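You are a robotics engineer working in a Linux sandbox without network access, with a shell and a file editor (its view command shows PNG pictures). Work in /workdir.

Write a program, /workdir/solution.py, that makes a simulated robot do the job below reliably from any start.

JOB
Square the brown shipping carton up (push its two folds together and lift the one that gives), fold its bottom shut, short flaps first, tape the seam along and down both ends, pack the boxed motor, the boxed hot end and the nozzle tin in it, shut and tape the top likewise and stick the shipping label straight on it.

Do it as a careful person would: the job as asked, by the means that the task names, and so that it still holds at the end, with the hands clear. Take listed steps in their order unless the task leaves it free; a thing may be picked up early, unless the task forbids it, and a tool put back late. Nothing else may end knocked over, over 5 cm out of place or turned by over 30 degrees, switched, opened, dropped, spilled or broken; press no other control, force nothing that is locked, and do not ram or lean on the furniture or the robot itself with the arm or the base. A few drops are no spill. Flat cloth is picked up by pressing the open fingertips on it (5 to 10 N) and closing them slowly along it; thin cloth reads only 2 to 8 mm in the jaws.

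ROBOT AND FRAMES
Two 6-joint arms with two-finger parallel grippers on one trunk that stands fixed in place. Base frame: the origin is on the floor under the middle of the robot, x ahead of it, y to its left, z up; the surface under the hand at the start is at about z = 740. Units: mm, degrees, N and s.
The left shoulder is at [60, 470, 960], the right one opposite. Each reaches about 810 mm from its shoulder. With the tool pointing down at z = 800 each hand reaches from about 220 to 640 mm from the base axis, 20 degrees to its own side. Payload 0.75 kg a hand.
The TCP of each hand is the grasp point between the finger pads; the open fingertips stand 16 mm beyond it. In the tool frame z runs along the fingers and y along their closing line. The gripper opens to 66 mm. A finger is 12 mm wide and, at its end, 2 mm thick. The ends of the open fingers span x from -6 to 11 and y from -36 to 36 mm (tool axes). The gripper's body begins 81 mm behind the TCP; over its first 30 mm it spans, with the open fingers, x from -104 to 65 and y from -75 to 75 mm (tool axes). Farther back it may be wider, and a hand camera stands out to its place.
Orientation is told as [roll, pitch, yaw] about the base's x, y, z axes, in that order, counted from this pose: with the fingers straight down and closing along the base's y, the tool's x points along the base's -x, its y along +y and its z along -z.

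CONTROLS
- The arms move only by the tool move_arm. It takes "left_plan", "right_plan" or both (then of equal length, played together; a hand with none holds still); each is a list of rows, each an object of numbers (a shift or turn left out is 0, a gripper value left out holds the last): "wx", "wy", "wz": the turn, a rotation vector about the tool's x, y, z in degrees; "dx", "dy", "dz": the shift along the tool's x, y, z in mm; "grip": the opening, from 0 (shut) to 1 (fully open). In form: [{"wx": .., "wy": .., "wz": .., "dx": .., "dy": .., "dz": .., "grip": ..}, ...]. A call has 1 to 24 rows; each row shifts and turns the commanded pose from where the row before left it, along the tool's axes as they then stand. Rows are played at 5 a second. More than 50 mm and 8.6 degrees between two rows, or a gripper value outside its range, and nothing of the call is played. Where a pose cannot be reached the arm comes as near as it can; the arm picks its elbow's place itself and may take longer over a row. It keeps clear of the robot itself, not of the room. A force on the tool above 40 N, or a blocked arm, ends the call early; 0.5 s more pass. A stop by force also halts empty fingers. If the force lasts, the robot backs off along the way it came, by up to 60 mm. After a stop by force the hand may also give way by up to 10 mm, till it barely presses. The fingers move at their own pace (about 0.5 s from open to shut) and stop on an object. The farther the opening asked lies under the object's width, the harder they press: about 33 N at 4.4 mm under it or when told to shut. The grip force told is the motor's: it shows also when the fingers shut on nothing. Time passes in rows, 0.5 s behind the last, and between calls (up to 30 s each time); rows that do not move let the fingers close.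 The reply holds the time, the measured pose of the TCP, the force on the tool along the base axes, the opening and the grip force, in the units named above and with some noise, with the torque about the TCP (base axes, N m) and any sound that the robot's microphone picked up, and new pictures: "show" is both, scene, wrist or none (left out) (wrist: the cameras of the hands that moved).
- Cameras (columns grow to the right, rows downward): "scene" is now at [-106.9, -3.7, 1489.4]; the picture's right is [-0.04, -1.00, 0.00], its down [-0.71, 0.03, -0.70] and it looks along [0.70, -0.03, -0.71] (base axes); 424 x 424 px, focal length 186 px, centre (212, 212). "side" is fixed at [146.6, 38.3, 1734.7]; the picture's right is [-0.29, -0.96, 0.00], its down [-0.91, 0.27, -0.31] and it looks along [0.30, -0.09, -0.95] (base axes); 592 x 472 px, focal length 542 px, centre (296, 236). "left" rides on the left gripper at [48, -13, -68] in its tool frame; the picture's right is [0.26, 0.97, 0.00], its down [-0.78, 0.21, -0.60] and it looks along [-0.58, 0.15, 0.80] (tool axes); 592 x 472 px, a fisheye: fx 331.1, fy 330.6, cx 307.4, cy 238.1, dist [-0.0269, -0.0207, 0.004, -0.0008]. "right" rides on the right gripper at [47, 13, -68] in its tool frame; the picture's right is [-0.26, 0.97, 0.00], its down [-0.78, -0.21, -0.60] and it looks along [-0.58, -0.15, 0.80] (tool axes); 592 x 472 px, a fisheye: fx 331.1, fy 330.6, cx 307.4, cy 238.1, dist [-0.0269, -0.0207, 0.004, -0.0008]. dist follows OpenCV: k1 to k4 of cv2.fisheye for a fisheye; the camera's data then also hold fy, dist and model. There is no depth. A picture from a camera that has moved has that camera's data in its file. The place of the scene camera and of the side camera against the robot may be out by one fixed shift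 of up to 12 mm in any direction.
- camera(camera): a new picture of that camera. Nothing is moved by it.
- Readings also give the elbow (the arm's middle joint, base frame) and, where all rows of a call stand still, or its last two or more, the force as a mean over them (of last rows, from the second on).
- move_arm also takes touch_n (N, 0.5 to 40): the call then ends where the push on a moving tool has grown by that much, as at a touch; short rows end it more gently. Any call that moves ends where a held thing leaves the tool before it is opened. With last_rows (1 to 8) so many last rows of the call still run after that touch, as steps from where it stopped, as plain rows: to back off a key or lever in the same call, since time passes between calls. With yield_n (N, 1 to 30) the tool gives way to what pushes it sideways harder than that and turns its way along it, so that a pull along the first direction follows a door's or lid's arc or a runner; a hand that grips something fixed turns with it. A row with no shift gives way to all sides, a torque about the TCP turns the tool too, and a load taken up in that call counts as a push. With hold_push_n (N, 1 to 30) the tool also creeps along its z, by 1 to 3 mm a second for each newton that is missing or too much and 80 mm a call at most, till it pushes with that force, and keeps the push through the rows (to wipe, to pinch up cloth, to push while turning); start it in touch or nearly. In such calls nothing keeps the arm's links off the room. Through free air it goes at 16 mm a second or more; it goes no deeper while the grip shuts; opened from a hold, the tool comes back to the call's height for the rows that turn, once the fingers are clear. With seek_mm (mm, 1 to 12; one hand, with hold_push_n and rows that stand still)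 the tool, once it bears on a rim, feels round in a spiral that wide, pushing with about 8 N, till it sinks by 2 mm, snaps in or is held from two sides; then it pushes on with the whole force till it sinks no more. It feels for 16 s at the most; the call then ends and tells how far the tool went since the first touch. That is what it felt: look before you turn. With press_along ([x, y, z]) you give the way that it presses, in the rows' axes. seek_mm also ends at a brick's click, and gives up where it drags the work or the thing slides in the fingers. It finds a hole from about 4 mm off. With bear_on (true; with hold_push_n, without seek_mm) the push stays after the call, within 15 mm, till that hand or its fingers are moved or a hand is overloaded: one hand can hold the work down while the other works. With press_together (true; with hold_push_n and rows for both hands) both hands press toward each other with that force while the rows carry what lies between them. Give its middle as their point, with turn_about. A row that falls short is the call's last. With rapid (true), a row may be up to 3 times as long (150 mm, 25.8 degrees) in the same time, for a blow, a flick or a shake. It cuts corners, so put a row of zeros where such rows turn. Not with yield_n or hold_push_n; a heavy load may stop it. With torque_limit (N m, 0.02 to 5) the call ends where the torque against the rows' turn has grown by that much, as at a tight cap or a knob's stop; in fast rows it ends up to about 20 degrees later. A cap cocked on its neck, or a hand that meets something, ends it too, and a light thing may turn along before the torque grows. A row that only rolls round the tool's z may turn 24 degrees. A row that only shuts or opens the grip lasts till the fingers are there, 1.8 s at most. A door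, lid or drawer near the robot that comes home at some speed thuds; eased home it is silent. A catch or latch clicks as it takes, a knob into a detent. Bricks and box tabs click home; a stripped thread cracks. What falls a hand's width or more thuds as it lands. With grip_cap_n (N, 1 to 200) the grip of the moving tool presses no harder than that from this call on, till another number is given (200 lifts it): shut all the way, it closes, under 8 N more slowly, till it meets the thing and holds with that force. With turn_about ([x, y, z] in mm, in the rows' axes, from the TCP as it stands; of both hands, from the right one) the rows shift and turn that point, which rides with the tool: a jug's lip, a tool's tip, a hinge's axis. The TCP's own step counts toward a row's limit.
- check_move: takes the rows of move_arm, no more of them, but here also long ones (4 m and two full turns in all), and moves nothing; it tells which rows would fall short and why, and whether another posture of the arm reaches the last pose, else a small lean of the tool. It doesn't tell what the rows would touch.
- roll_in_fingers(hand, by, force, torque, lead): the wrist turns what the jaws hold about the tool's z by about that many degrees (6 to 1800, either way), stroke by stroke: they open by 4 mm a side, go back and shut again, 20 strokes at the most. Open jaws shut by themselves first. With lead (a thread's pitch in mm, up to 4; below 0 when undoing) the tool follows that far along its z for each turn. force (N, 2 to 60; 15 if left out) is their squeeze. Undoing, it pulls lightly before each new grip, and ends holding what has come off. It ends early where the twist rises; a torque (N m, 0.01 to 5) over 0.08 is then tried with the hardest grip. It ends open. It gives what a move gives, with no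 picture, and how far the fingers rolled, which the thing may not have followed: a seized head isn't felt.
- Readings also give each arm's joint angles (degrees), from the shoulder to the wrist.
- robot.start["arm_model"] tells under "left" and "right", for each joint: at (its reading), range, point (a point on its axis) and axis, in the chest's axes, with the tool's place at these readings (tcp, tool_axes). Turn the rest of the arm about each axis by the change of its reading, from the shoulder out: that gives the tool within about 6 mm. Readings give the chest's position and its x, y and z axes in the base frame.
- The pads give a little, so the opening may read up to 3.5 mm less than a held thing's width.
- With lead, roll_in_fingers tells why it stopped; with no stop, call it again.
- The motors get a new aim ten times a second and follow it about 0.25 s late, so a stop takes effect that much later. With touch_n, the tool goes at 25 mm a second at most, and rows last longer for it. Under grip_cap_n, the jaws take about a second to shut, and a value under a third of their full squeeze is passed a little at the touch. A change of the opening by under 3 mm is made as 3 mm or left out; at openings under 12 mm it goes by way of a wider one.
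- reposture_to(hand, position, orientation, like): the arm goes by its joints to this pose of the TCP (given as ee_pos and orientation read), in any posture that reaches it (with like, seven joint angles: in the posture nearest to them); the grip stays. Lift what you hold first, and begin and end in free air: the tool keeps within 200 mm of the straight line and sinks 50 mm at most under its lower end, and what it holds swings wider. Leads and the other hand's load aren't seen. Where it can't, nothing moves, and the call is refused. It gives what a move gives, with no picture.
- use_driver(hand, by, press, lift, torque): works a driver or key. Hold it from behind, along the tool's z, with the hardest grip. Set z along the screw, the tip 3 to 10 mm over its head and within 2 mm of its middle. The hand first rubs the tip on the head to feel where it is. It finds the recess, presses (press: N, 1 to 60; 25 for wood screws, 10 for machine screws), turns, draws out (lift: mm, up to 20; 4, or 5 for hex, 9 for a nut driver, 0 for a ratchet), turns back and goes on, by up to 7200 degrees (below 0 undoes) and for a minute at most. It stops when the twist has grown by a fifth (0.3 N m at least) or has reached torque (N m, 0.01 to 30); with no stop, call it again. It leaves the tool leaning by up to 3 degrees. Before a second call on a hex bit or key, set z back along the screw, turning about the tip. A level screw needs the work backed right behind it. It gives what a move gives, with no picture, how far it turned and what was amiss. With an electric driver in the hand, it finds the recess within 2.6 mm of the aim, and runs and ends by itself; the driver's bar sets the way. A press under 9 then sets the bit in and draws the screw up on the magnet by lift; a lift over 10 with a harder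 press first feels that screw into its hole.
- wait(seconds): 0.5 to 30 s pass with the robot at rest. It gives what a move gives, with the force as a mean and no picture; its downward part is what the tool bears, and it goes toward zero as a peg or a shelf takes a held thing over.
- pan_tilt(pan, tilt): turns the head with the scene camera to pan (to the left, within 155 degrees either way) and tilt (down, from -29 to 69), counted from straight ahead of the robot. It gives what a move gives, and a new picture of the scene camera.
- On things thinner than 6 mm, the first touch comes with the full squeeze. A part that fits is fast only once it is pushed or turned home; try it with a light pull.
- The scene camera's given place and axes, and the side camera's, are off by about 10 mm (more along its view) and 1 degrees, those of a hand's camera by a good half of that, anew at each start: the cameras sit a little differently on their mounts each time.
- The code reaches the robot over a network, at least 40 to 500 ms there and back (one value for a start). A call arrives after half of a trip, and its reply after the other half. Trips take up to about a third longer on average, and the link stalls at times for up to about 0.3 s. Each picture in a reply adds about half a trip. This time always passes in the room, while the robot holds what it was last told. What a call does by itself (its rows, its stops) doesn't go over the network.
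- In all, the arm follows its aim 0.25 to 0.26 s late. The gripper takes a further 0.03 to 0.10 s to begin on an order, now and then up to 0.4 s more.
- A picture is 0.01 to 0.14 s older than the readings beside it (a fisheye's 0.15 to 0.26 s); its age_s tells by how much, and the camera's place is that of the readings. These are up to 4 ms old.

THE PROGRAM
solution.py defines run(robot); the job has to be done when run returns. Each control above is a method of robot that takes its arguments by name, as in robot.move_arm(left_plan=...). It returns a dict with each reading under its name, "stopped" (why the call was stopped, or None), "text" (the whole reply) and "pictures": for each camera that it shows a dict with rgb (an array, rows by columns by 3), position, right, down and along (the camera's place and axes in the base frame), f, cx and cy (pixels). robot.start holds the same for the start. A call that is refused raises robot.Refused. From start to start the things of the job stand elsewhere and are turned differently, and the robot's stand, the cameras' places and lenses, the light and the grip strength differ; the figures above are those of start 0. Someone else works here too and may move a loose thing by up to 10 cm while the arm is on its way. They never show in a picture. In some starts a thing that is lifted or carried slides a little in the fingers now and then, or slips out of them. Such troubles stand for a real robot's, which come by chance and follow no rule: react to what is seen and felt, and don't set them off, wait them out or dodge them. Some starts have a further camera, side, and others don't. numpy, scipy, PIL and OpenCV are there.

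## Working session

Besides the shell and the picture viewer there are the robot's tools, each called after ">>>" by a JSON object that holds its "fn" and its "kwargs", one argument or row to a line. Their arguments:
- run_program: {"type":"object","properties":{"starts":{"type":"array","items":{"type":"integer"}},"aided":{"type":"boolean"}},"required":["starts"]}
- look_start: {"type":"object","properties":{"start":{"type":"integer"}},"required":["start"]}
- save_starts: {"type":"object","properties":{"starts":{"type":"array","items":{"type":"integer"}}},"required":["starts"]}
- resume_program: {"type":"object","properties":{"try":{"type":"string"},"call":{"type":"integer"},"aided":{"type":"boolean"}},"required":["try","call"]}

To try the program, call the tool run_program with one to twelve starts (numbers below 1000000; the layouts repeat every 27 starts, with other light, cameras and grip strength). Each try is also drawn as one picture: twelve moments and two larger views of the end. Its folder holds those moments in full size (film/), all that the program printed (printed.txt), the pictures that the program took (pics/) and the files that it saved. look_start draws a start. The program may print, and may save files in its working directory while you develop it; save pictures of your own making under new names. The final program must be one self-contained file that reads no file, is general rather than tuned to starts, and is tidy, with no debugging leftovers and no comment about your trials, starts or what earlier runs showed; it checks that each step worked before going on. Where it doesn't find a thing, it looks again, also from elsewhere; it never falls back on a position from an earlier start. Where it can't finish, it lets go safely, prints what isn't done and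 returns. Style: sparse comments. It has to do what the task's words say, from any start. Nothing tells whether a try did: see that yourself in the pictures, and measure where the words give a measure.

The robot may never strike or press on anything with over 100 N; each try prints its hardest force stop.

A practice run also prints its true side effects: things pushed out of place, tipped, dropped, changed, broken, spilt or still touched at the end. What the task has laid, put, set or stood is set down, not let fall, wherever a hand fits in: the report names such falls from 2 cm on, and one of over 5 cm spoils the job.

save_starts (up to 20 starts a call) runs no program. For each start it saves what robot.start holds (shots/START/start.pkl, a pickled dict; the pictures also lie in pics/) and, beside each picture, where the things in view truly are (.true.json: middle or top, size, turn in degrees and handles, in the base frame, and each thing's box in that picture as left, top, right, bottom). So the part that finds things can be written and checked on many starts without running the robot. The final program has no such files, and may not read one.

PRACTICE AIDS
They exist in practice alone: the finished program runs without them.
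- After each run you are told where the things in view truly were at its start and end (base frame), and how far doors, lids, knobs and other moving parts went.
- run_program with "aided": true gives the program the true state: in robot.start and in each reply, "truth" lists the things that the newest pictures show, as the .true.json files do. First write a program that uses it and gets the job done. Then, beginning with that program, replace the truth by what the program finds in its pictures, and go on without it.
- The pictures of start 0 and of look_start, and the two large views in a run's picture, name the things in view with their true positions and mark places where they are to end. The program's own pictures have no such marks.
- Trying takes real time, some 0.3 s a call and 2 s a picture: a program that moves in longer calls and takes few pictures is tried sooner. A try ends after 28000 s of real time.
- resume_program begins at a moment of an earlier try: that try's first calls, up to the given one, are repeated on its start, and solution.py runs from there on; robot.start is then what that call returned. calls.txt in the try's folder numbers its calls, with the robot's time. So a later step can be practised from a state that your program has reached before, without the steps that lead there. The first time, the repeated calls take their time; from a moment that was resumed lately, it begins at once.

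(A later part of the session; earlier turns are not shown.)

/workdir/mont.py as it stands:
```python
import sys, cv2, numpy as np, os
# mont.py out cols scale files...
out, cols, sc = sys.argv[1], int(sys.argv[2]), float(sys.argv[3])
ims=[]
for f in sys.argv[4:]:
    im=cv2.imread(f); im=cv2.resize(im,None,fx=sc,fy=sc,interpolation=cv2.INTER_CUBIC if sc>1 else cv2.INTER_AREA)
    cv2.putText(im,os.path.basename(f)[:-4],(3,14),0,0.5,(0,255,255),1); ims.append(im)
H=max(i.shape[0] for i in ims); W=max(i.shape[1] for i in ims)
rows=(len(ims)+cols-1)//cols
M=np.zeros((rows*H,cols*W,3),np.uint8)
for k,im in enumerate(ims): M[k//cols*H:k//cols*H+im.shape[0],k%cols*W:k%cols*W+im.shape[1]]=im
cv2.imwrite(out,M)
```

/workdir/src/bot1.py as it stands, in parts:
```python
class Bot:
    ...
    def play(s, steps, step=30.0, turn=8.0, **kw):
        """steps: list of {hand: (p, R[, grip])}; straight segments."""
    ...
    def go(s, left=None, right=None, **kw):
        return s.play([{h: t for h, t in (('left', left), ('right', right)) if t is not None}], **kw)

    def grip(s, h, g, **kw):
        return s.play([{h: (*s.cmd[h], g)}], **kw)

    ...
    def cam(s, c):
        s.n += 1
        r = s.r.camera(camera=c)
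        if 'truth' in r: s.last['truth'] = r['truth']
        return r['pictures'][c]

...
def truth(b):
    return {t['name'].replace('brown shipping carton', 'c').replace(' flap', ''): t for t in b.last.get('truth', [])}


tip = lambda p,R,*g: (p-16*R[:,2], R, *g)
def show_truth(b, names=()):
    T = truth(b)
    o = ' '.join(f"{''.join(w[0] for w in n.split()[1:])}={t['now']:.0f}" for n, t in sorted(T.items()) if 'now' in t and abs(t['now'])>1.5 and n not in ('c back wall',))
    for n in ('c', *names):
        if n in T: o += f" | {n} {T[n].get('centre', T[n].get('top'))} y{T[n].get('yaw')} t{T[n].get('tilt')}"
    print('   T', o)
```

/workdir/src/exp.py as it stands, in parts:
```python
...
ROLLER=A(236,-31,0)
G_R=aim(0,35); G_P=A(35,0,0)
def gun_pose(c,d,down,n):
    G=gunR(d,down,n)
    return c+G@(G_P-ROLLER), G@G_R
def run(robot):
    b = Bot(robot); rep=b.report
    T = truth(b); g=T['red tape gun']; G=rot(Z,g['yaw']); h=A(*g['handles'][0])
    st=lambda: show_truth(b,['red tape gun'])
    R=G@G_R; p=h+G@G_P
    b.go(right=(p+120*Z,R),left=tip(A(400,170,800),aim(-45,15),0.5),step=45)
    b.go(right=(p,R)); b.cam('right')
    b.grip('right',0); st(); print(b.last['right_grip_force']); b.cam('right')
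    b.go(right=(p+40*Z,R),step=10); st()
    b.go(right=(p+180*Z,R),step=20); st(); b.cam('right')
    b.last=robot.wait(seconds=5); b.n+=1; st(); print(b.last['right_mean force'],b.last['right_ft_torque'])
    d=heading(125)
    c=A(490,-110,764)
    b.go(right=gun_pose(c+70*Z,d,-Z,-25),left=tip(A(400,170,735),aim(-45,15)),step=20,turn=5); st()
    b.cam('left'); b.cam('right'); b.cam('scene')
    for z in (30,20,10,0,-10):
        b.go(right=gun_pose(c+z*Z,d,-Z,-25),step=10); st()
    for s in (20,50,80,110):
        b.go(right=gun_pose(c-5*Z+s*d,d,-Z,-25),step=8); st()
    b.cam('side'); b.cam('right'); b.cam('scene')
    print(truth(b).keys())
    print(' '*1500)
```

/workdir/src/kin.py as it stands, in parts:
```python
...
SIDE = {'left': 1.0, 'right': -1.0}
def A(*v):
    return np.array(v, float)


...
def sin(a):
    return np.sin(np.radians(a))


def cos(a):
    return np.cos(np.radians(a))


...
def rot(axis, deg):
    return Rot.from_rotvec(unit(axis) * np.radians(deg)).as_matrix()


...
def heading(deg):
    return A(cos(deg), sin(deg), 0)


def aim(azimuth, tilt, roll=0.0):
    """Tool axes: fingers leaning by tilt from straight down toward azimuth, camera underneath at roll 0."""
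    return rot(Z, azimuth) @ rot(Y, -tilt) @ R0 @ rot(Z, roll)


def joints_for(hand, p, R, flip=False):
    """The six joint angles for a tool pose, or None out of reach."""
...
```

>>> {"fn": "run_program", "kwargs": {
  "starts": [0],
  "aided": true
}}

```text
start 0: the program ran to its end; ended at 28 s after 26 calls; force stops 0; side effects: ct gun is still touched; carton left is still touched; carton left bottom is still touched; picture: runs/009_start0/film.png
truly, at the start (base frame, mm): brown shipping carton middle [442.0, 99.0, 742.0], turned -83.0 degrees; boxed motor middle [524.0, 314.0, 775.0], turned -95.0 degrees; brown shipping carton inside top [398.0, 94.0, 818.0], turned -83.0 degrees; boxed hot end middle [433.0, 330.0, 769.0], turned -104.0 degrees; nozzle tin middle [344.0, 342.0, 766.0], turned -100.0 degrees; shipping label middle [396.0, -428.0, 829.0], turned -93.0 degrees; brown shipping carton back bottom flap middle [373.0, -61.0, 751.0], turned to 0.0 degrees (shut 90.0, open 0.0); brown shipping carton back wall middle [461.0, -50.0, 751.0], turned to 178.0 degrees (shut 90.0, open 0.0); brown shipping carton front bottom flap middle [354.0, 88.0, 742.0], turned to 0.0 degrees (shut 90.0, open 0.0); brown shipping carton left bottom flap middle [354.0, 123.0, 748.0], turned to 0.0 degrees (shut 90.0, open 0.0); brown shipping carton back top flap middle [550.0, -38.0, 751.0], turned to 0.0 degrees (shut 90.0, open 0.0); red tape gun middle [466.0, -283.0, 783.0], turned -1.0 degrees; order board middle [435.0, 330.0, 747.0], turned -100.0 degrees; brown shipping carton left wall middle [438.0, 134.0, 748.0], turned to 2.0 degrees (shut 90.0, open 0.0); brown shipping carton front top flap middle [531.0, 110.0, 742.0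], turned to 0.0 degrees (shut 90.0, open 0.0); brown shipping carton left top flap middle [522.0, 145.0, 748.0], turned to 0.0 degrees (shut 90.0, open 0.0)
truly, at the end (base frame, mm): brown shipping carton middle [442.0, 99.0, 742.0], turned -83.0 degrees; boxed motor middle [524.0, 314.0, 775.0], turned -95.0 degrees; brown shipping carton inside top [398.0, 93.0, 818.0], turned -83.0 degrees; boxed hot end middle [433.0, 330.0, 769.0], turned -104.0 degrees; nozzle tin middle [344.0, 342.0, 766.0], turned -100.0 degrees; shipping label middle [396.0, -428.0, 829.0], turned -93.0 degrees; brown shipping carton left wall middle [438.0, 134.0, 748.0], turned to 2.0 degrees (shut 90.0, open 0.0); brown shipping carton left bottom flap middle [354.0, 123.0, 748.0], turned to 0.0 degrees (shut 90.0, open 0.0); red tape gun middle [475.0, -149.0, 937.0], turned -40.0 degrees; brown shipping carton front bottom flap middle [354.0, 88.0, 742.0], turned to 0.0 degrees (shut 90.0, open 0.0); brown shipping carton left top flap middle [522.0, 145.0, 748.0], turned to 0.0 degrees (shut 90.0, open 0.0); brown shipping carton front top flap middle [531.0, 110.0, 742.0], turned to 0.0 degrees (shut 90.0, open 0.0); order board middle [435.0, 330.0, 747.0], turned -100.0 degrees; brown shipping carton back wall middle [461.0, -50.0, 751.0], turned to 178.0 degrees (shut 90.0, open 0.0); brown shipping carton back bottom flap middle [373.0, -61.0, 751.0], turned to 0.0 degrees (shut 90.0, open 0.0); brown shipping carton back top flap middle [550.0, -38.0, 751.0], turned to 0.0 degrees (shut 90.0, open 0.0)
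truly, parts that move: brown shipping carton back bottom flap turns from 90 (shut) to 0 (open) degrees: 0 at the start, 0 to 0 on the way, 0 at the end; brown shipping carton back wall turns from 90 (shut) to 0 (open) degrees: 178 at the start, 178 to 178 on the way, 178 at the end; brown shipping carton front bottom flap turns from 90 (shut) to 0 (open) degrees: 0 at the start, 0 to 0 on the way, 0 at the end; brown shipping carton left bottom flap turns from 90 (shut) to 0 (open) degrees: 0 at the start, 0 to 0 on the way, 0 at the end; brown shipping carton back top flap turns from 90 (shut) to 0 (open) degrees: 0 at the start, 0 to 0 on the way, 0 at the end; brown shipping carton left wall turns from 90 (shut) to 0 (open) degrees: 2 at the start, 2 to 2 on the way, 2 at the end; brown shipping carton front top flap turns from 90 (shut) to 0 (open) degrees: 0 at the start, 0 to 0 on the way, 0 at the end; brown shipping carton left top flap turns from 90 (shut) to 0 (open) degrees: 0 at the start, 0 to 0 on the way, 0 at the end
9.0 t77
#20 24.8 r at[450 -143 974] e[5 -96 20][-30 -1 28] F[4 -1 -1] q[45 8 110 -43 21 170] w21.8
   T lw=2 | c [442.0, 99.0, 742.0] y-83.0 t0 | red tape gun [490.0, -157.0, 945.0] y-39.0 t76
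#21 25.7 r at[447 -141 973] e[19 -118 19][-30 -1 29] F[5 -0 -0] q[46 8 110 -43 21 170] w21.8
   T lw=2 | c [442.0, 99.0, 742.0] y-83.0 t0 | red tape gun [487.0, -154.0, 944.0] y-39.0 t76
#22 26.7 r at[441 -137 971] e[29 -139 17][-30 -0 29] F[6 4 0] q[47 8 110 -42 22 170] w21.8
   T lw=2 | c [442.0, 99.0, 742.0] y-83.0 t0 | red tape gun [480.0, -151.0, 941.0] y-39.0 t76
#23 27.6 r at[436 -135 967] e[42 -162 13][-30 0 29] F[7 3 -0] q[47 8 110 -42 22 170] w21.8
   T lw=2 | c [442.0, 99.0, 742.0] y-83.0 t0 | red tape gun [475.0, -149.0, 937.0] y-40.0 t75
dict_keys(['c', 'boxed motor', 'c inside', 'boxed hot end', 'nozzle tin', 'shipping label', 'c left wall', 'c left bottom', 'red tape gun', 'c front bottom', 'c left top', 'c front top', 'order board', 'c back wall', 'c back bottom', 'c back top'])
```

```bash
cd /workdir; cat > last.sh <<'E'
D=$(ls -d /workdir/runs/* | tail -1); echo $D; sed 's/\.0\b//g' $D/printed.txt | grep -v '^ *$' | cut -c1-${W:-150} | tail -${N:-70}; python3 /workdir/mont.py /workdir/v/a.jpg ${C:-3} ${S:-1} $(ls $D/pics/*.png | grep -v 000_ | tail -${P:-9})
E
sh last.sh
```

```text
/workdir/runs/009_start0
#1 2.1 l at[402 175 823] e[5 2 7][-0 -0 0] F[1 -1 4] q[40 23 108 2 34 -6] w33.1
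#1 2.1 r at[408 -297 900] e[1 1 -3][0 1 -0] F[6 5 -2] q[36 1 130 -45 29 74] w66.1
#2 3.4 r at[411 -296 788] e[4 3 5][1 -0 -1] F[-0 -2 5] q[36 20 133 -100 20 133] w66.1
#4 4.5 r at[411 -298 786] e[4 0 3][1 -0 -1] F[0 -2 4] q[36 21 134 -101 21 135] w22.6
   T lw=2 | c [442, 99, 742] y-83 t0 | red tape gun [467, -270, 783] y-7 t0
32.6
#6 5.9 r at[405 -299 815] e[-2 -1 -8][-0 1 0] F[7 4 -10] q[36 14 134 -80 20 112] w21.8
   T lw=2 | c [442, 99, 742] y-83 t0 | red tape gun [462, -265, 806] y-1 t8
#7 7.8 r at[402 -300 948] e[-5 -2 -15][-1 2 0] F[2 1 -11] q[37 -6 126 -34 38 60] w21.8
   T lw=2 | c [442, 99, 742] y-83 t0 | red tape gun [464, -274, 945] y-2 t6
   T lw=2 | c [442, 99, 742] y-83 t0 | red tape gun [465, -274, 947] y-2 t6
[1.75, 1.03, -10.34] [0.01, 0.24, 0.13]
#11 19.3 l at[400 172 770] e[3 -1 19][-0 -1 0] F[1 -0 5] q[41 30 109 2 26 -6] w33.1
#11 19.3 r at[444 -125 1011] e[-13 -61 -19][-29 -2 26] F[-4 -10 -3] q[49 7 104 -41 28 170] w21.8
   T lw=2 | c [442, 99, 742] y-83 t0 | red tape gun [484, -141, 983] y-39 t78
#15 20.7 r at[448 -131 1001] e[-9 -68 12][-29 -2 27] F[3 0 2] q[48 7 106 -42 26 170] w21.8
   T lw=2 | c [442, 99, 742] y-83 t0 | red tape gun [488, -146, 973] y-39 t78
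#16 21.6 r at[452 -136 993] e[-6 -72 14][-30 -2 27] F[2 -1 3] q[46 8 107 -43 24 170] w21.8
   T lw=2 | c [442, 99, 742] y-83 t0 | red tape gun [492, -151, 965] y-39 t77
#17 22.3 r at[454 -141 985] e[-4 -78 16][-29 -1 27] F[2 0 2] q[46 8 108 -42 22 170] w21.8
   T lw=2 | c [442, 99, 742] y-83 t0 | red tape gun [494, -155, 956] y-39 t77
#18 23.1 r at[454 -141 985] e[-4 -78 26][-29 -1 27] F[1 -0 2] q[46 8 108 -42 22 170] w21.8
   T lw=2 | c [442, 99, 742] y-83 t0 | red tape gun [493, -155, 956] y-39 t77
#19 23.8 r at[455 -145 977] e[-2 -82 27][-30 -1 28] F[2 0 2] q[45 8 109 -43 21 170] w21.8
   T lw=2 | c [442, 99, 742] y-83 t0 | red tape gun [495, -159, 948] y-39 t77
#20 24.8 r at[450 -143 974] e[5 -96 20][-30 -1 28] F[4 -1 -1] q[45 8 110 -43 21 170] w21.8
   T lw=2 | c [442, 99, 742] y-83 t0 | red tape gun [490, -157, 945] y-39 t76
#21 25.7 r at[447 -141 973] e[19 -118 19][-30 -1 29] F[5 -0 -0] q[46 8 110 -43 21 170] w21.8
   T lw=2 | c [442, 99, 742] y-83 t0 | red tape gun [487, -154, 944] y-39 t76
#22 26.7 r at[441 -137 971] e[29 -139 17][-30 -0 29] F[6 4 0] q[47 8 110 -42 22 170] w21.8
   T lw=2 | c [442, 99, 742] y-83 t0 | red tape gun [480, -151, 941] y-39 t76
#23 27.6 r at[436 -135 967] e[42 -162 13][-30 0 29] F[7 3 -0] q[47 8 110 -42 22 170] w21.8
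   T lw=2 | c [442, 99, 742] y-83 t0 | red tape gun [475, -149, 937] y-40 t75
dict_keys(['c', 'boxed motor', 'c inside', 'boxed hot end', 'nozzle tin', 'shipping label', 'c left wall', 'c left bottom', 'red tape gun', 'c front b
```

View /workdir/v/a.jpg

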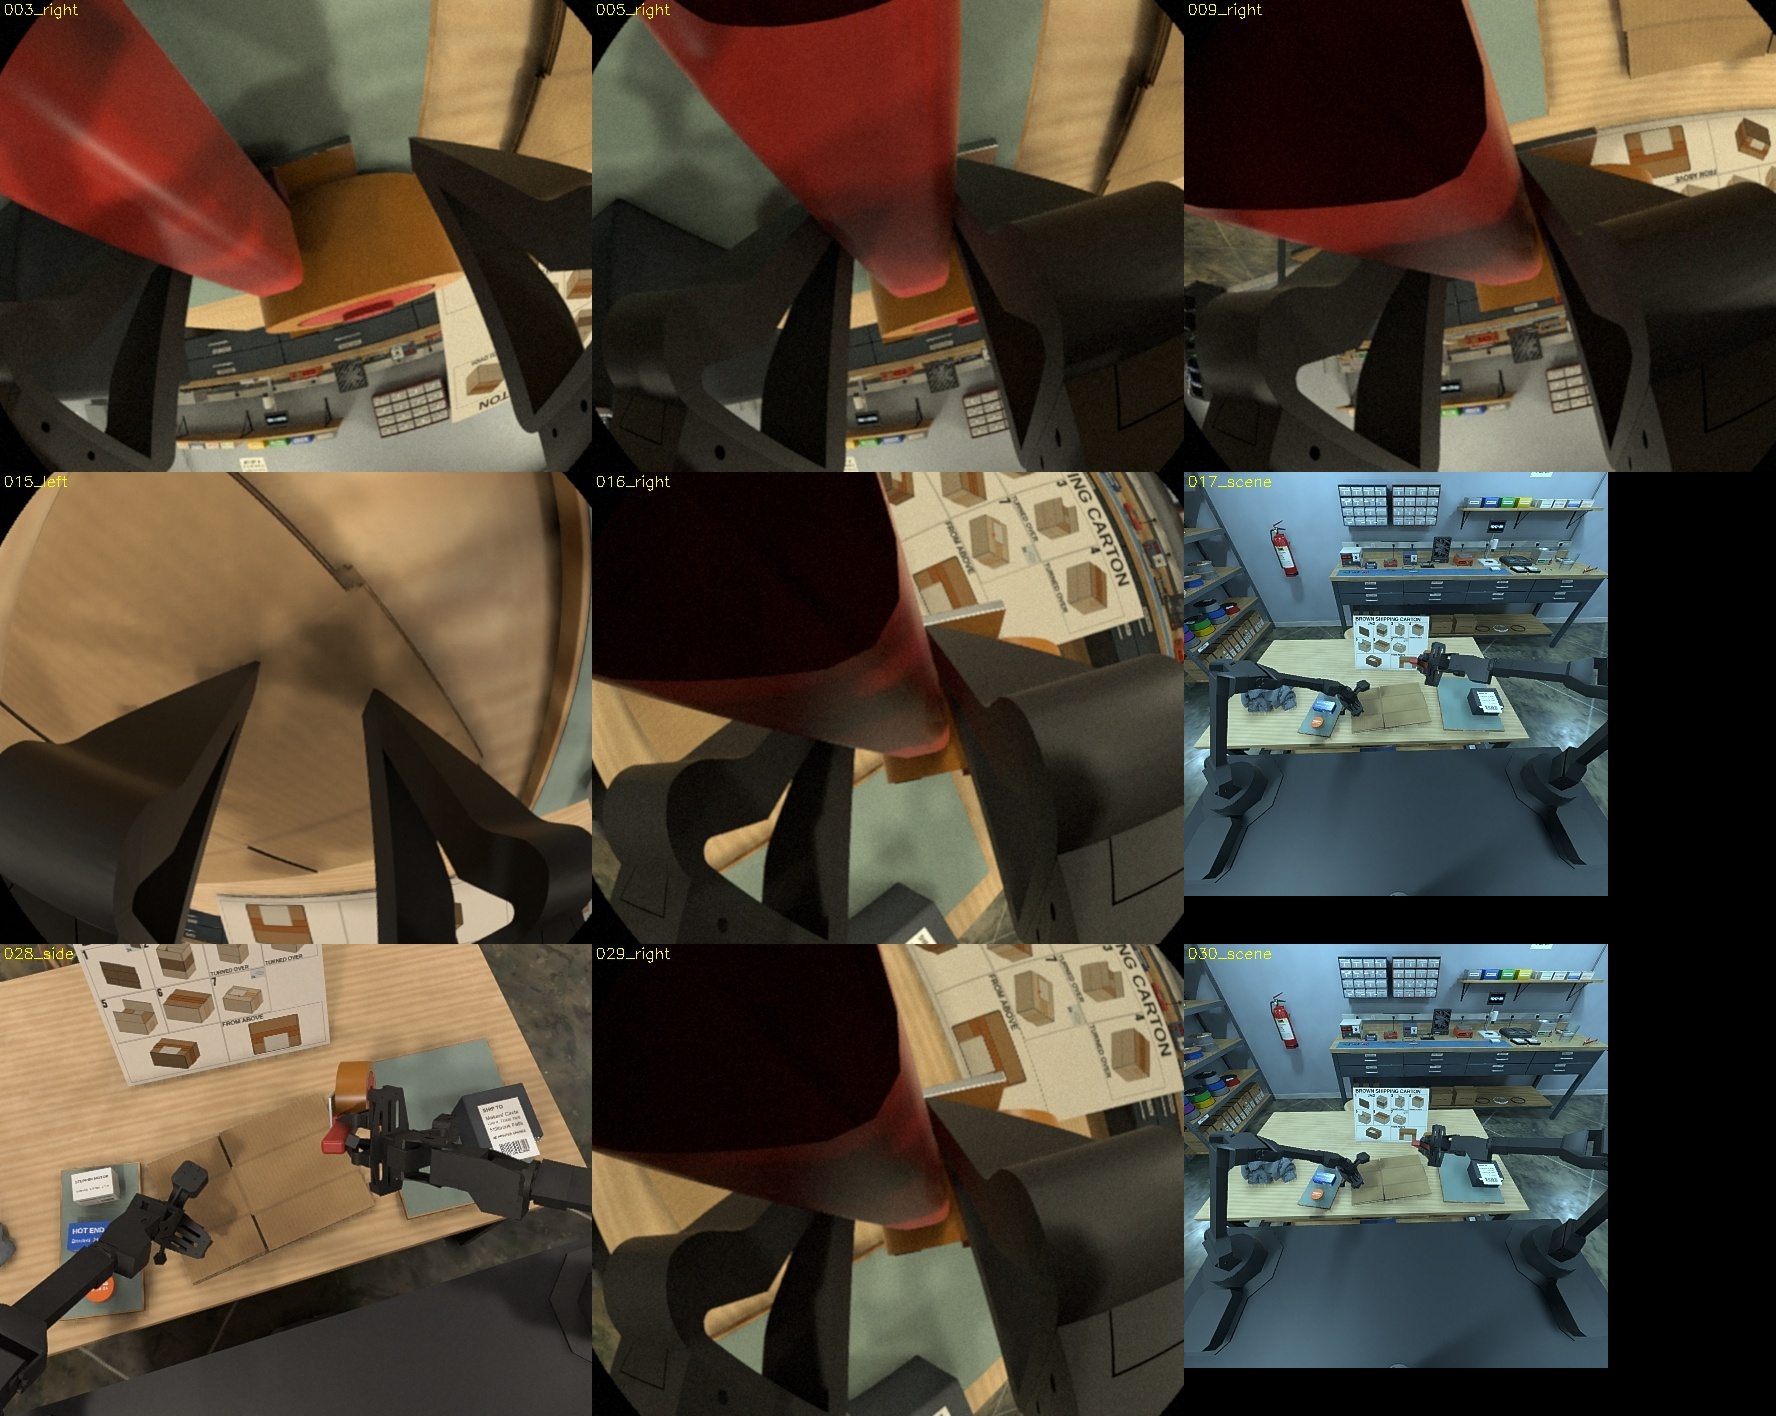

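```bash
cd /workdir; cat >> src/kin.py <<'E'


def chain(hand, q):
    """Points and axes of the six joints, then the tool's place and axes."""
    s = SIDE[hand]
    R = rot(Z, -s * q[0])
    shoulder, across = A(60, 470 * s, 960), R[:, 1]
    R = R @ rot(Y, q[1])
    elbow = shoulder + R @ A(59.55, 0, 300)
    R = R @ rot(Y, q[2])
    fore = R[:, 2]
    wrist = elbow + 300 * fore
    R = R @ rot(Z, -s * q[3])
    pitch = R[:, 1]
    R = R @ rot(Y, q[4]) @ rot(Z, -s * q[5])
    points = np.array([shoulder, shoulder, elbow, wrist, wrist, wrist])
    axes = np.array([-s * Z, across, across, -s * fore, pitch, -s * R[:, 2]])
    return points, axes, wrist + 199.7 * R[:, 2], R
E
python3 - <<'E'
s=open('src/bot1.py').read()
s=s.replace("""    def grip(s""","""    def q(s, h):
        q = s.last[h + '_joint angles']
        return A(*q[:2], *q[3:])

    def swing(s, left=None, right=None, **kw):
        T = {h: t for h, t in (('left', left), ('right', right)) if t is not None}
        q0 = {h: joints_for(h, *s.cmd[h], s.q(h)[4] < 0) for h in T}
        q1 = {h: joints_for(h, *T[h][:2], s.q(h)[4] < 0) for h in T}
        n = int(max(np.abs(q1[h] - q0[h]).max() for h in T) / 12) + 1
        return s.play([{h: (*chain(h, q0[h] + (q1[h] - q0[h]) * i / n)[2:], *T[h][2:]) for h in T} for i in range(1, n + 1)], **kw)

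    def grip(s""")
open('src/bot1.py','w').write(s)
s=open('src/exp.py').read()
s=s.replace("G_R=aim(0,35)","G_R=aim(0,30,180)").replace("R=G@G_R; p=h+G@G_P","R=G@G_R; p=h+G@G_P+A(0,-13,0)")
s=s.replace("b.go(right=(p+120*Z","b.swing(right=(p+120*Z").replace("b.go(right=gun_pose(c+70*Z,d,-Z,-25),left=tip(A(400,170,735),aim(-45,15)),step=20,turn=5)","b.swing(right=gun_pose(c+90*Z,d,-Z,-25),left=tip(A(400,170,735),aim(-45,15)),step=20,turn=5)")
s=s.replace("; b.cam('right')\n    b.go(right=(p+40","\n    b.go(right=(p+40").replace("st(); b.cam('right')\n    b.last","st()\n    b.last").replace("(30,20,10,0,-10)","(40,30,20,10,0)").replace("c-5*Z+s*d","c+s*d")
open('src/exp.py','w').write(s)
E
cat src/kin.py src/bot1.py src/exp.py > solution.py; python3 -c "
from solution import *
print(chain('left',[30.02, 3.63, 83.17, -0.09, 94.1, 29.9])[2:])
for s in (0,110): print(joints_for('right',*gun_pose(A(490,-110,764)+s*heading(125),heading(125),-Z,-25)).round())
for z in (783,900,960): print(joints_for('right',A(407,-311,z),G_R).round())"
```

```text
(array([ 384.69466536,  282.74765876, 1072.69915402]), array([[-0.99991576,  0.00205328, -0.01281639],
       [ 0.00193525,  0.99995567,  0.00921503],
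       [ 0.01283474,  0.00918946, -0.9998754 ]]))
[ 56.  21. 103. -94.  31.  84.]
[ 69.  29.  89. -80.  42.  75.]
[ 33.  20. 133. -85.  16. -66.]
[  33.   -0.  129.  -33.   30. -121.]
[  33.   -7.  123.  -25.   41. -132.]
```

>>> {"fn": "run_program", "kwargs": {
  "starts": [0],
  "aided": true
}}

```text
start 0: the program ran to its end; ended at 37 s after 25 calls; force stops 0; side effects: ct gun is still touched; carton left is still touched; carton left bottom is still touched; picture: runs/010_start0/film.png
truly, at the start (base frame, mm): brown shipping carton middle [442.0, 99.0, 742.0], turned -83.0 degrees; boxed motor middle [524.0, 314.0, 775.0], turned -95.0 degrees; brown shipping carton inside top [398.0, 94.0, 818.0], turned -83.0 degrees; boxed hot end middle [433.0, 330.0, 769.0], turned -104.0 degrees; nozzle tin middle [344.0, 342.0, 766.0], turned -100.0 degrees; shipping label middle [396.0, -428.0, 829.0], turned -93.0 degrees; brown shipping carton back bottom flap middle [373.0, -61.0, 751.0], turned to 0.0 degrees (shut 90.0, open 0.0); brown shipping carton back wall middle [461.0, -50.0, 751.0], turned to 178.0 degrees (shut 90.0, open 0.0); brown shipping carton front bottom flap middle [354.0, 88.0, 742.0], turned to 0.0 degrees (shut 90.0, open 0.0); brown shipping carton left bottom flap middle [354.0, 123.0, 748.0], turned to 0.0 degrees (shut 90.0, open 0.0); brown shipping carton back top flap middle [550.0, -38.0, 751.0], turned to 0.0 degrees (shut 90.0, open 0.0); red tape gun middle [466.0, -283.0, 783.0], turned -1.0 degrees; order board middle [435.0, 330.0, 747.0], turned -100.0 degrees; brown shipping carton left wall middle [438.0, 134.0, 748.0], turned to 2.0 degrees (shut 90.0, open 0.0); brown shipping carton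 front top flap middle [531.0, 110.0, 742.0], turned to 0.0 degrees (shut 90.0, open 0.0); brown shipping carton left top flap middle [522.0, 145.0, 748.0], turned to 0.0 degrees (shut 90.0, open 0.0)
truly, at the end (base frame, mm): brown shipping carton middle [446.0, 96.0, 742.0], turned -83.0 degrees; boxed motor middle [524.0, 314.0, 775.0], turned -95.0 degrees; brown shipping carton inside top [401.0, 90.0, 818.0], turned -83.0 degrees; boxed hot end middle [433.0, 330.0, 769.0], turned -104.0 degrees; nozzle tin middle [344.0, 342.0, 766.0], turned -100.0 degrees; shipping label middle [396.0, -428.0, 829.0], turned -93.0 degrees; brown shipping carton left wall middle [441.0, 130.0, 748.0], turned to 2.1 degrees (shut 90.0, open 0.0); brown shipping carton left bottom flap middle [357.0, 120.0, 748.0], turned to 0.0 degrees (shut 90.0, open 0.0); red tape gun middle [428.0, 32.0, 916.0], turned 8.0 degrees; brown shipping carton front bottom flap middle [358.0, 85.0, 742.0], turned to 0.1 degrees (shut 90.0, open 0.0); brown shipping carton left top flap middle [526.0, 141.0, 748.0], turned to 0.0 degrees (shut 90.0, open 0.0); brown shipping carton front top flap middle [534.0, 106.0, 742.0], turned to 0.0 degrees (shut 90.0, open 0.0); order board middle [435.0, 330.0, 747.0], turned -100.0 degrees; brown shipping carton back wall middle [464.0, -53.0, 751.0], turned to 178.0 degrees (shut 90.0, open 0.0); brown shipping carton back bottom flap middle [376.0, -64.0, 751.0], turned to 0.0 degrees (shut 90.0, open 0.0); brown shipping carton back top flap middle [552.0, -42.0, 751.0], turned to 0.0 degrees (shut 90.0, open 0.0)
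truly, parts that move: brown shipping carton back bottom flap turns from 90 (shut) to 0 (open) degrees: 0 at the start, 0 to 0 on the way, 0 at the end; brown shipping carton back wall turns from 90 (shut) to 0 (open) degrees: 178 at the start, 178 to 178 on the way, 178 at the end; brown shipping carton front bottom flap turns from 90 (shut) to 0 (open) degrees: 0 at the start, 0 to 0.1 on the way, 0.1 at the end; brown shipping carton left bottom flap turns from 90 (shut) to 0 (open) degrees: 0 at the start, 0 to 0 on the way, 0 at the end; brown shipping carton back top flap turns from 90 (shut) to 0 (open) degrees: 0 at the start, 0 to 0 on the way, 0 at the end; brown shipping carton left wall turns from 90 (shut) to 0 (open) degrees: 2 at the start, 2 to 2.1 on the way, 2.1 at the end; brown shipping carton front top flap turns from 90 (shut) to 0 (open) degrees: 0 at the start, 0 to 0 on the way, 0 at the end; brown shipping carton left top flap turns from 90 (shut) to 0 (open) degrees: 0 at the start, 0 to 0 on the way, 0 at the end
un [493.0, -54.0, 921.0] y8.0 t122
#19 32.6 r at[444 -50 956] e[-2 -3 -3][0 1 -0] F[-5 -8 -2] q[58 22 102 -90 32 82] w21.8
   T lw=2 | c [445.0, 96.0, 742.0] y-83.0 t0 | red tape gun [480.0, -40.0, 915.0] y8.0 t121
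#20 34.0 r at[427 -27 954] e[-2 -4 -5][0 1 -0] F[-4 -10 -3] q[62 24 98 -87 35 81] w21.8
   T lw=2 | c [445.0, 96.0, 742.0] y-83.0 t0 | red tape gun [462.0, -16.0, 914.0] y8.0 t121
#21 35.3 r at[410 -1 953] e[-1 -3 -6][0 1 -0] F[-4 -11 -3] q[65 27 94 -84 38 78] w21.8
   T lw=2 | c [446.0, 96.0, 742.0] y-83.0 t0 | red tape gun [445.0, 9.0, 914.0] y8.0 t122
#22 36.7 r at[393 22 954] e[-1 -4 -5][0 1 -0] F[-3 -12 -3] q[69 29 90 -80 42 76] w21.8
   T lw=2 | c [446.0, 96.0, 742.0] y-83.0 t0 | red tape gun [428.0, 32.0, 916.0] y8.0 t122
dict_keys(['c', 'boxed motor', 'c inside', 'boxed hot end', 'nozzle tin', 'shipping label', 'c left wall', 'c left bottom', 'red tape gun', 'c front bottom', 'c left top', 'c front top', 'order board', 'c back wall', 'c back bottom', 'c back top'])
```

```bash
cd /workdir; sh last.sh
```

```text
/workdir/runs/010_start0
#2 7.1 l at[400 171 820] e[3 -2 5][-0 -0 0] F[1 -1 4] q[41 24 108 1 34 -5] w33.1
#2 7.1 r at[407 -309 901] e[-0 2 -2][1 1 -1] F[6 5 -2] q[33 0 128 -32 31 -120] w66.1
#3 8.8 r at[410 -309 789] e[3 3 6][1 -1 -0] F[2 1 2] q[33 19 133 -84 16 -66] w66.1
#5 10 r at[409 -310 788] e[2 2 4][1 -0 0] F[1 -1 1] q[33 19 133 -83 16 -67] w22
   T lw=2 | c [442, 99, 742] y-83 t0 | red tape gun [466, -278, 783] y-3 t0
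32.8
#6 11.4 r at[402 -313 814] e[-5 -1 -9][-1 1 1] F[2 1 -10] q[33 13 133 -59 18 -92] w21.8
   T lw=2 | c [442, 99, 742] y-83 t0 | red tape gun [461, -280, 804] y-1 t8
#7 13.3 r at[400 -314 949] e[-7 -2 -14][-1 2 -0] F[0 0 -11] q[33 -6 124 -24 41 -131] w21.8
   T lw=2 | c [442, 99, 742] y-83 t0 | red tape gun [458, -290, 921] y-3 t31
   T lw=2 | c [442, 99, 742] y-83 t0 | red tape gun [459, -289, 923] y-2 t31
[1.64, 0.83, -10.12] [0.03, 0.15, 0.06]
#10 26.4 l at[403 169 769] e[6 -4 18][-1 -1 -0] F[-9 9 29] q[41 31 108 2 25 -6] w33.1
#10 26.4 r at[455 -68 1043] e[-2 -5 -7][0 1 -1] F[-5 -9 -4] q[56 13 96 -69 33 55] w21.8
   T lw=2 | c [445, 97, 742] y-83 t0 | red tape gun [494, -61, 1005] y6 t121
#14 28.4 r at[458 -65 1001] e[1 -2 2][1 1 -1] F[0 1 0] q[56 17 100 -82 31 71] w21.8
   T lw=2 | c [445, 96, 742] y-83 t0 | red tape gun [495, -56, 962] y7 t122
#15 29.2 r at[459 -65 990] e[1 -1 1][1 1 -1] F[0 0 -1] q[56 18 101 -85 30 74] w21.8
   T lw=2 | c [445, 96, 742] y-83 t0 | red tape gun [495, -55, 951] y8 t122
#16 30 r at[459 -65 981] e[2 -1 2][1 1 -1] F[-1 0 0] q[56 19 101 -87 30 77] w21.8
   T lw=2 | c [445, 96, 742] y-83 t0 | red tape gun [495, -55, 941] y8 t122
#17 30.7 r at[458 -64 970] e[0 -1 1][1 1 -1] F[1 1 0] q[56 20 102 -90 30 81] w21.8
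   T lw=2 | c [445, 96, 742] y-83 t0 | red tape gun [494, -54, 930] y8 t122
#18 31.5 r at[458 -64 962] e[0 -1 3][1 1 -1] F[0 2 -1] q[56 21 103 -93 30 84] w21.8
   T lw=2 | c [445, 96, 742] y-83 t0 | red tape gun [493, -54, 921] y8 t122
#19 32.6 r at[444 -50 956] e[-2 -3 -3][0 1 -0] F[-5 -8 -2] q[58 22 102 -90 32 82] w21.8
   T lw=2 | c [445, 96, 742] y-83 t0 | red tape gun [480, -40, 915] y8 t121
#20 34 r at[427 -27 954] e[-2 -4 -5][0 1 -0] F[-4 -10 -3] q[62 24 98 -87 35 81] w21.8
   T lw=2 | c [445, 96, 742] y-83 t0 | red tape gun [462, -16, 914] y8 t121
#21 35.3 r at[410 -1 953] e[-1 -3 -6][0 1 -0] F[-4 -11 -3] q[65 27 94 -84 38 78] w21.8
   T lw=2 | c [446, 96, 742] y-83 t0 | red tape gun [445, 9, 914] y8 t122
#22 36.7 r at[393 22 954] e[-1 -4 -5][0 1 -0] F[-3 -12 -3] q[69 29 90 -80 42 76] w21.8
   T lw=2 | c [446, 96, 742] y-83 t0 | red tape gun [428, 32, 916] y8 t122
dict_keys(['c', 'boxed motor', 'c inside', 'boxed hot end', 'nozzle tin', 'shipping label', 'c left wall', 'c left bottom', 'red tape gun', 'c front b
```

View /workdir/v/a.jpg

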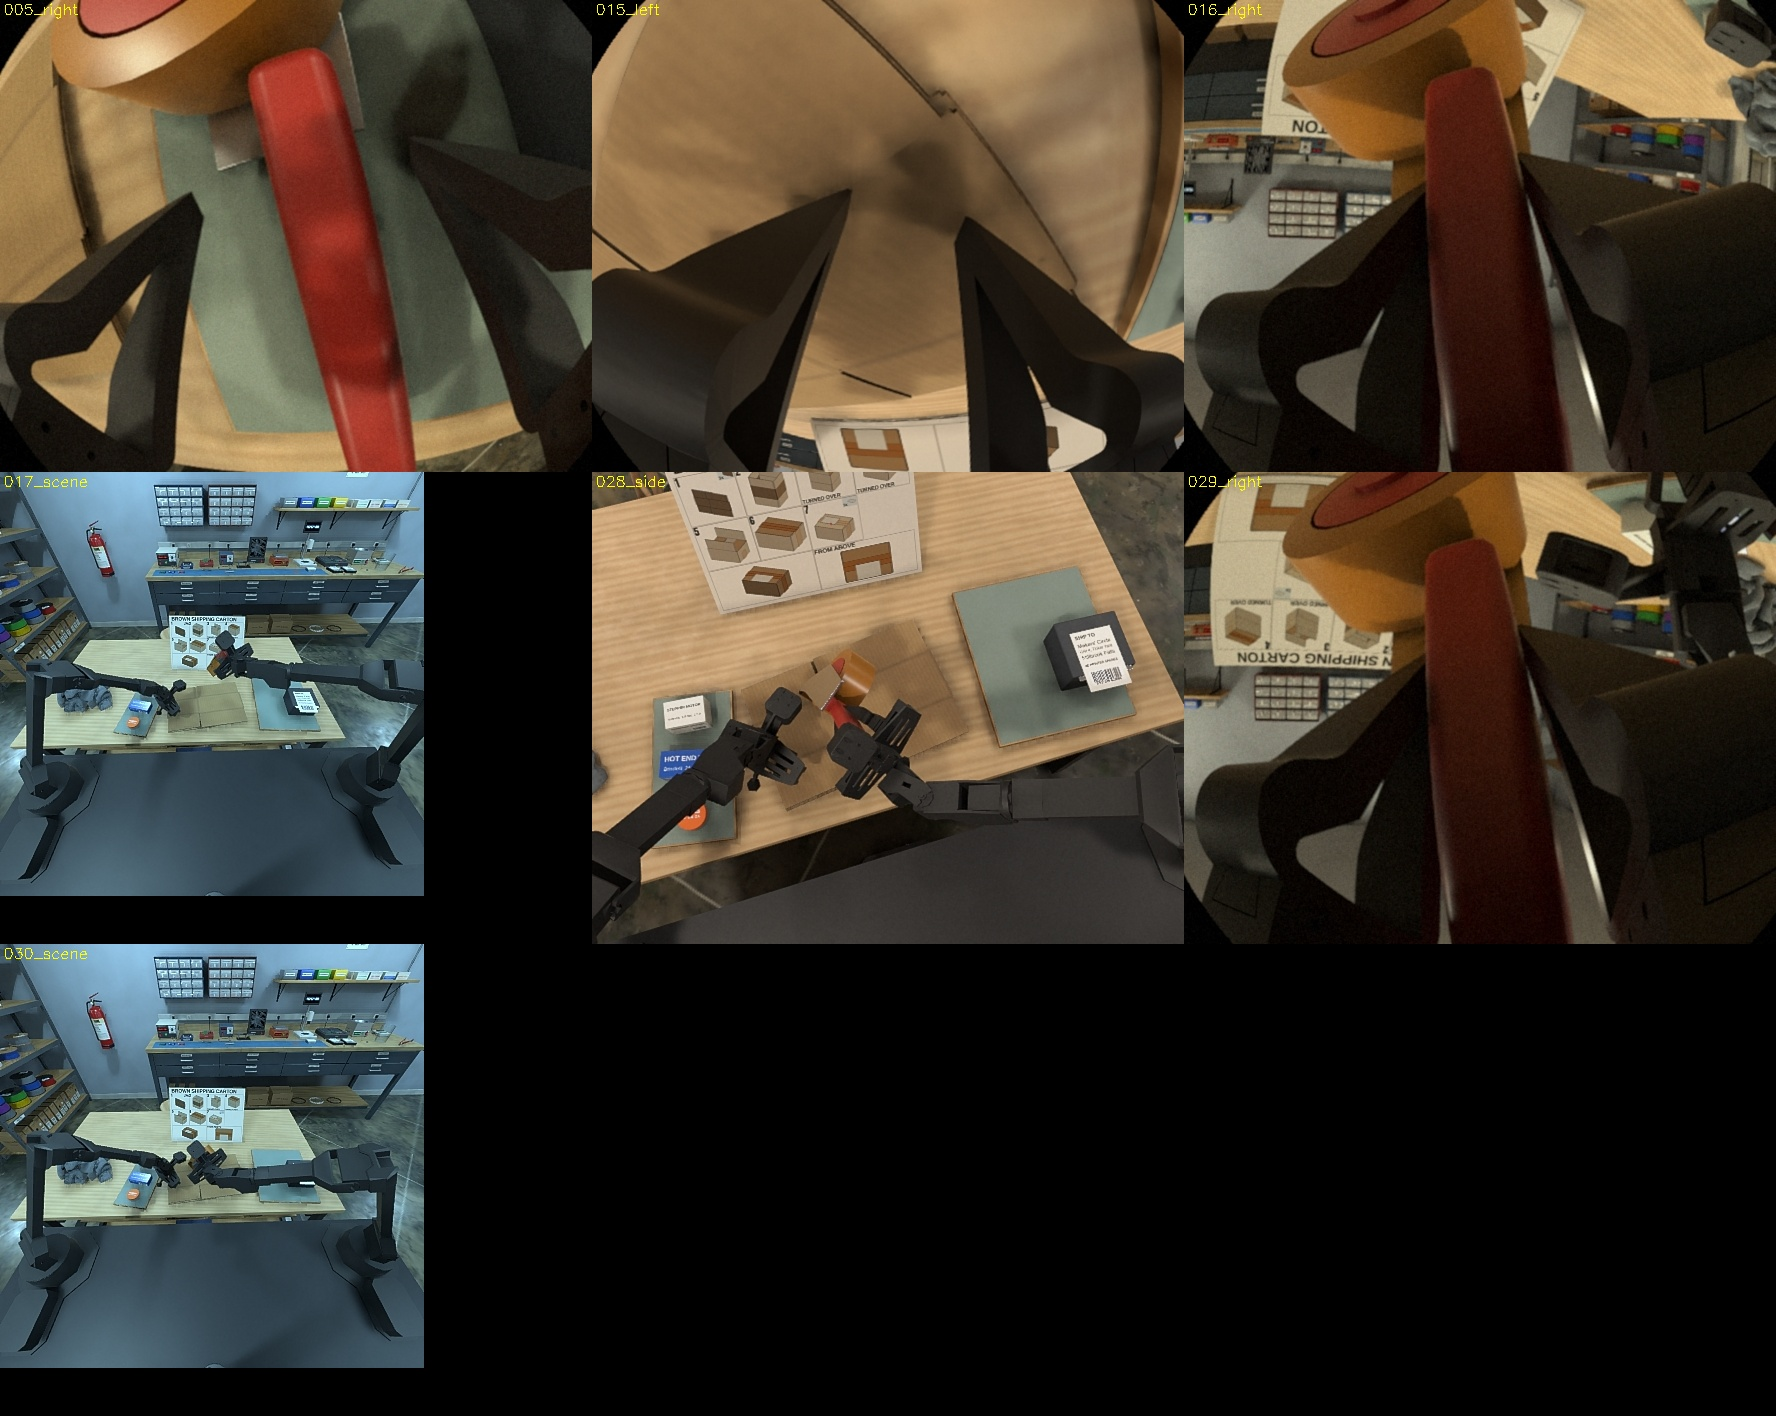

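```bash
cd /workdir
cat > src/exp.py <<'E'

def gunR(d, down, n):
    gx = cos(n)*down + sin(n)*d; gy = sin(n)*down - cos(n)*d
    return np.column_stack([gx,gy,np.cross(gx,gy)])
ROLLER=A(236,-31,0)
G_R=aim(0,30,180); G_P=A(35,0,0)
def gun_pose(c,d,down,n):
    G=gunR(d,down,n)
    return c+G@(G_P-ROLLER), G@G_R
def run(robot):
    global G_R
    b = Bot(robot); rep=b.report; b.n=10
    def st():
        g=truth(b).get('red tape gun'); show_truth(b,['red tape gun']); print('      ',g['handles'],g['foot_top_z'],b.last['right_ft_torque'],[l for l in b.last['text'].split('\n') if 'sound' in l or 'hear' in l])
    d=heading(125)
    c=A(490,-110,764)
    b.cmd['right']=gun_pose(c+90*Z,d,-Z,-25)
    G_R=aim(0,-2,180)
    for z in (60,30,20,10,0,-6):
        b.go(right=gun_pose(c+z*Z,d,-Z,-25),step=15); st()
    for s in (20,50,80,110):
        b.go(right=gun_pose(c-3*Z+s*d,d,-Z,-25),step=8); st()
    b.cam('side'); b.cam('left'); b.cam('scene')
    b.go(right=gun_pose(c+50*Z+s*d,d,-Z,-25),step=8); st()
    b.cam('side'); b.cam('left'); b.cam('scene')
    print(truth(b).keys())
    print(' '*1500)
E
cat src/kin.py src/bot1.py src/exp.py > solution.py
```

```text
(no output)
```

>>> {"fn": "resume_program", "kwargs": {
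  "try": "010_start0",
  "call": 10,
  "aided": true
}}

```text
start 0: the program ran to its end; ended at 40 s after 17 calls; force stops 0; side effects: ct gun is still touched; carton left is still touched; carton left bottom is still touched; picture: runs/011_start0/film.png
truly, at the start (base frame, mm): brown shipping carton middle [442.0, 99.0, 742.0], turned -83.0 degrees; boxed motor middle [524.0, 314.0, 775.0], turned -95.0 degrees; brown shipping carton inside top [398.0, 94.0, 818.0], turned -83.0 degrees; boxed hot end middle [433.0, 330.0, 769.0], turned -104.0 degrees; nozzle tin middle [344.0, 342.0, 766.0], turned -100.0 degrees; shipping label middle [396.0, -428.0, 829.0], turned -93.0 degrees; brown shipping carton back bottom flap middle [373.0, -61.0, 751.0], turned to 0.0 degrees (shut 90.0, open 0.0); brown shipping carton back wall middle [461.0, -50.0, 751.0], turned to 178.0 degrees (shut 90.0, open 0.0); brown shipping carton front bottom flap middle [354.0, 88.0, 742.0], turned to 0.0 degrees (shut 90.0, open 0.0); brown shipping carton left bottom flap middle [354.0, 123.0, 748.0], turned to 0.0 degrees (shut 90.0, open 0.0); brown shipping carton back top flap middle [550.0, -38.0, 751.0], turned to 0.0 degrees (shut 90.0, open 0.0); red tape gun middle [466.0, -283.0, 783.0], turned -1.0 degrees; order board middle [435.0, 330.0, 747.0], turned -100.0 degrees; brown shipping carton left wall middle [438.0, 134.0, 748.0], turned to 2.0 degrees (shut 90.0, open 0.0); brown shipping carton front top flap middle [531.0, 110.0, 742.0], turned to 0.0 degrees (shut 90.0, open 0.0); brown shipping carton left top flap middle [522.0, 145.0, 748.0], turned to 0.0 degrees (shut 90.0, open 0.0)
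truly, at the end (base frame, mm): brown shipping carton middle [446.0, 95.0, 742.0], turned -83.0 degrees; boxed motor middle [524.0, 314.0, 775.0], turned -95.0 degrees; brown shipping carton inside top [402.0, 90.0, 818.0], turned -83.0 degrees; boxed hot end middle [433.0, 330.0, 769.0], turned -104.0 degrees; nozzle tin middle [344.0, 342.0, 766.0], turned -100.0 degrees; shipping label middle [396.0, -428.0, 829.0], turned -93.0 degrees; brown shipping carton left wall middle [442.0, 130.0, 748.0], turned to 2.1 degrees (shut 90.0, open 0.0); brown shipping carton left bottom flap middle [357.0, 120.0, 748.0], turned to 0.0 degrees (shut 90.0, open 0.0); red tape gun middle [428.0, 40.0, 944.0], turned 14.0 degrees; brown shipping carton front bottom flap middle [358.0, 85.0, 742.0], turned to 0.1 degrees (shut 90.0, open 0.0); brown shipping carton left top flap middle [526.0, 141.0, 748.0], turned to 0.0 degrees (shut 90.0, open 0.0); brown shipping carton front top flap middle [534.0, 106.0, 742.0], turned to 0.0 degrees (shut 90.0, open 0.0); order board middle [435.0, 330.0, 747.0], turned -100.0 degrees; brown shipping carton back wall middle [464.0, -53.0, 751.0], turned to 178.0 degrees (shut 90.0, open 0.0); brown shipping carton back bottom flap middle [376.0, -64.0, 751.0], turned to 0.0 degrees (shut 90.0, open 0.0); brown shipping carton back top flap middle [552.0, -43.0, 751.0], turned to 0.0 degrees (shut 90.0, open 0.0)
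truly, parts that move: brown shipping carton back bottom flap turns from 90 (shut) to 0 (open) degrees: 0 at the start, 0 to 0 on the way, 0 at the end; brown shipping carton back wall turns from 90 (shut) to 0 (open) degrees: 178 at the start, 178 to 178 on the way, 178 at the end; brown shipping carton front bottom flap turns from 90 (shut) to 0 (open) degrees: 0 at the start, 0 to 0.1 on the way, 0.1 at the end; brown shipping carton left bottom flap turns from 90 (shut) to 0 (open) degrees: 0 at the start, 0 to 0 on the way, 0 at the end; brown shipping carton back top flap turns from 90 (shut) to 0 (open) degrees: 0 at the start, 0 to 0 on the way, 0 at the end; brown shipping carton left wall turns from 90 (shut) to 0 (open) degrees: 2 at the start, 2 to 2.1 on the way, 2.1 at the end; brown shipping carton front top flap turns from 90 (shut) to 0 (open) degrees: 0 at the start, 0 to 0 on the way, 0 at the end; brown shipping carton left top flap turns from 90 (shut) to 0 (open) degrees: 0 at the start, 0 to 0 on the way, 0 at the end
 35.6 r at[412 -2 951] e[-0 -4 -5][0 2 -0] F[-4 -8 -0] q[62 32 109 -148 56 136] w21.8
   T lw=2 | c [446.0, 96.0, 742.0] y-83.0 t0 | red tape gun [447.0, 28.0, 918.0] y24.0 t135
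       [[370.0, 10.0, 971.0]] [782.0, 1055.0] [0.03, 0.1, -0.02] []
#20 37.0 r at[402 16 952] e[8 -11 -5][-0 1 -1] F[-3 -11 0] q[64 34 105 -143 56 132] w21.8
   T lw=2 | c [446.0, 96.0, 742.0] y-83.0 t0 | red tape gun [438.0, 42.0, 918.0] y21.0 t133
       [[361.0, 30.0, 973.0]] [778.0, 1058.0] [-0.07, 0.15, -0.06] []
#24 39.3 r at[397 22 982] e[3 -5 -27][-2 2 -1] F[0 -0 -12] q[65 29 105 -140 50 126] w21.8
   T lw=2 | c [446.0, 95.0, 742.0] y-83.0 t0 | red tape gun [428.0, 40.0, 944.0] y14.0 t123
       [[359.0, 39.0, 1009.0]] [790.0, 1098.0] [0.01, 0.08, -0.07] []
dict_keys(['c', 'boxed motor', 'c inside', 'boxed hot end', 'nozzle tin', 'shipping label', 'c left wall', 'c left bottom', 'red tape gun', 'c front bottom', 'c left top', 'c front top', 'order board', 'c back wall', 'c back bottom', 'c back top'])
```

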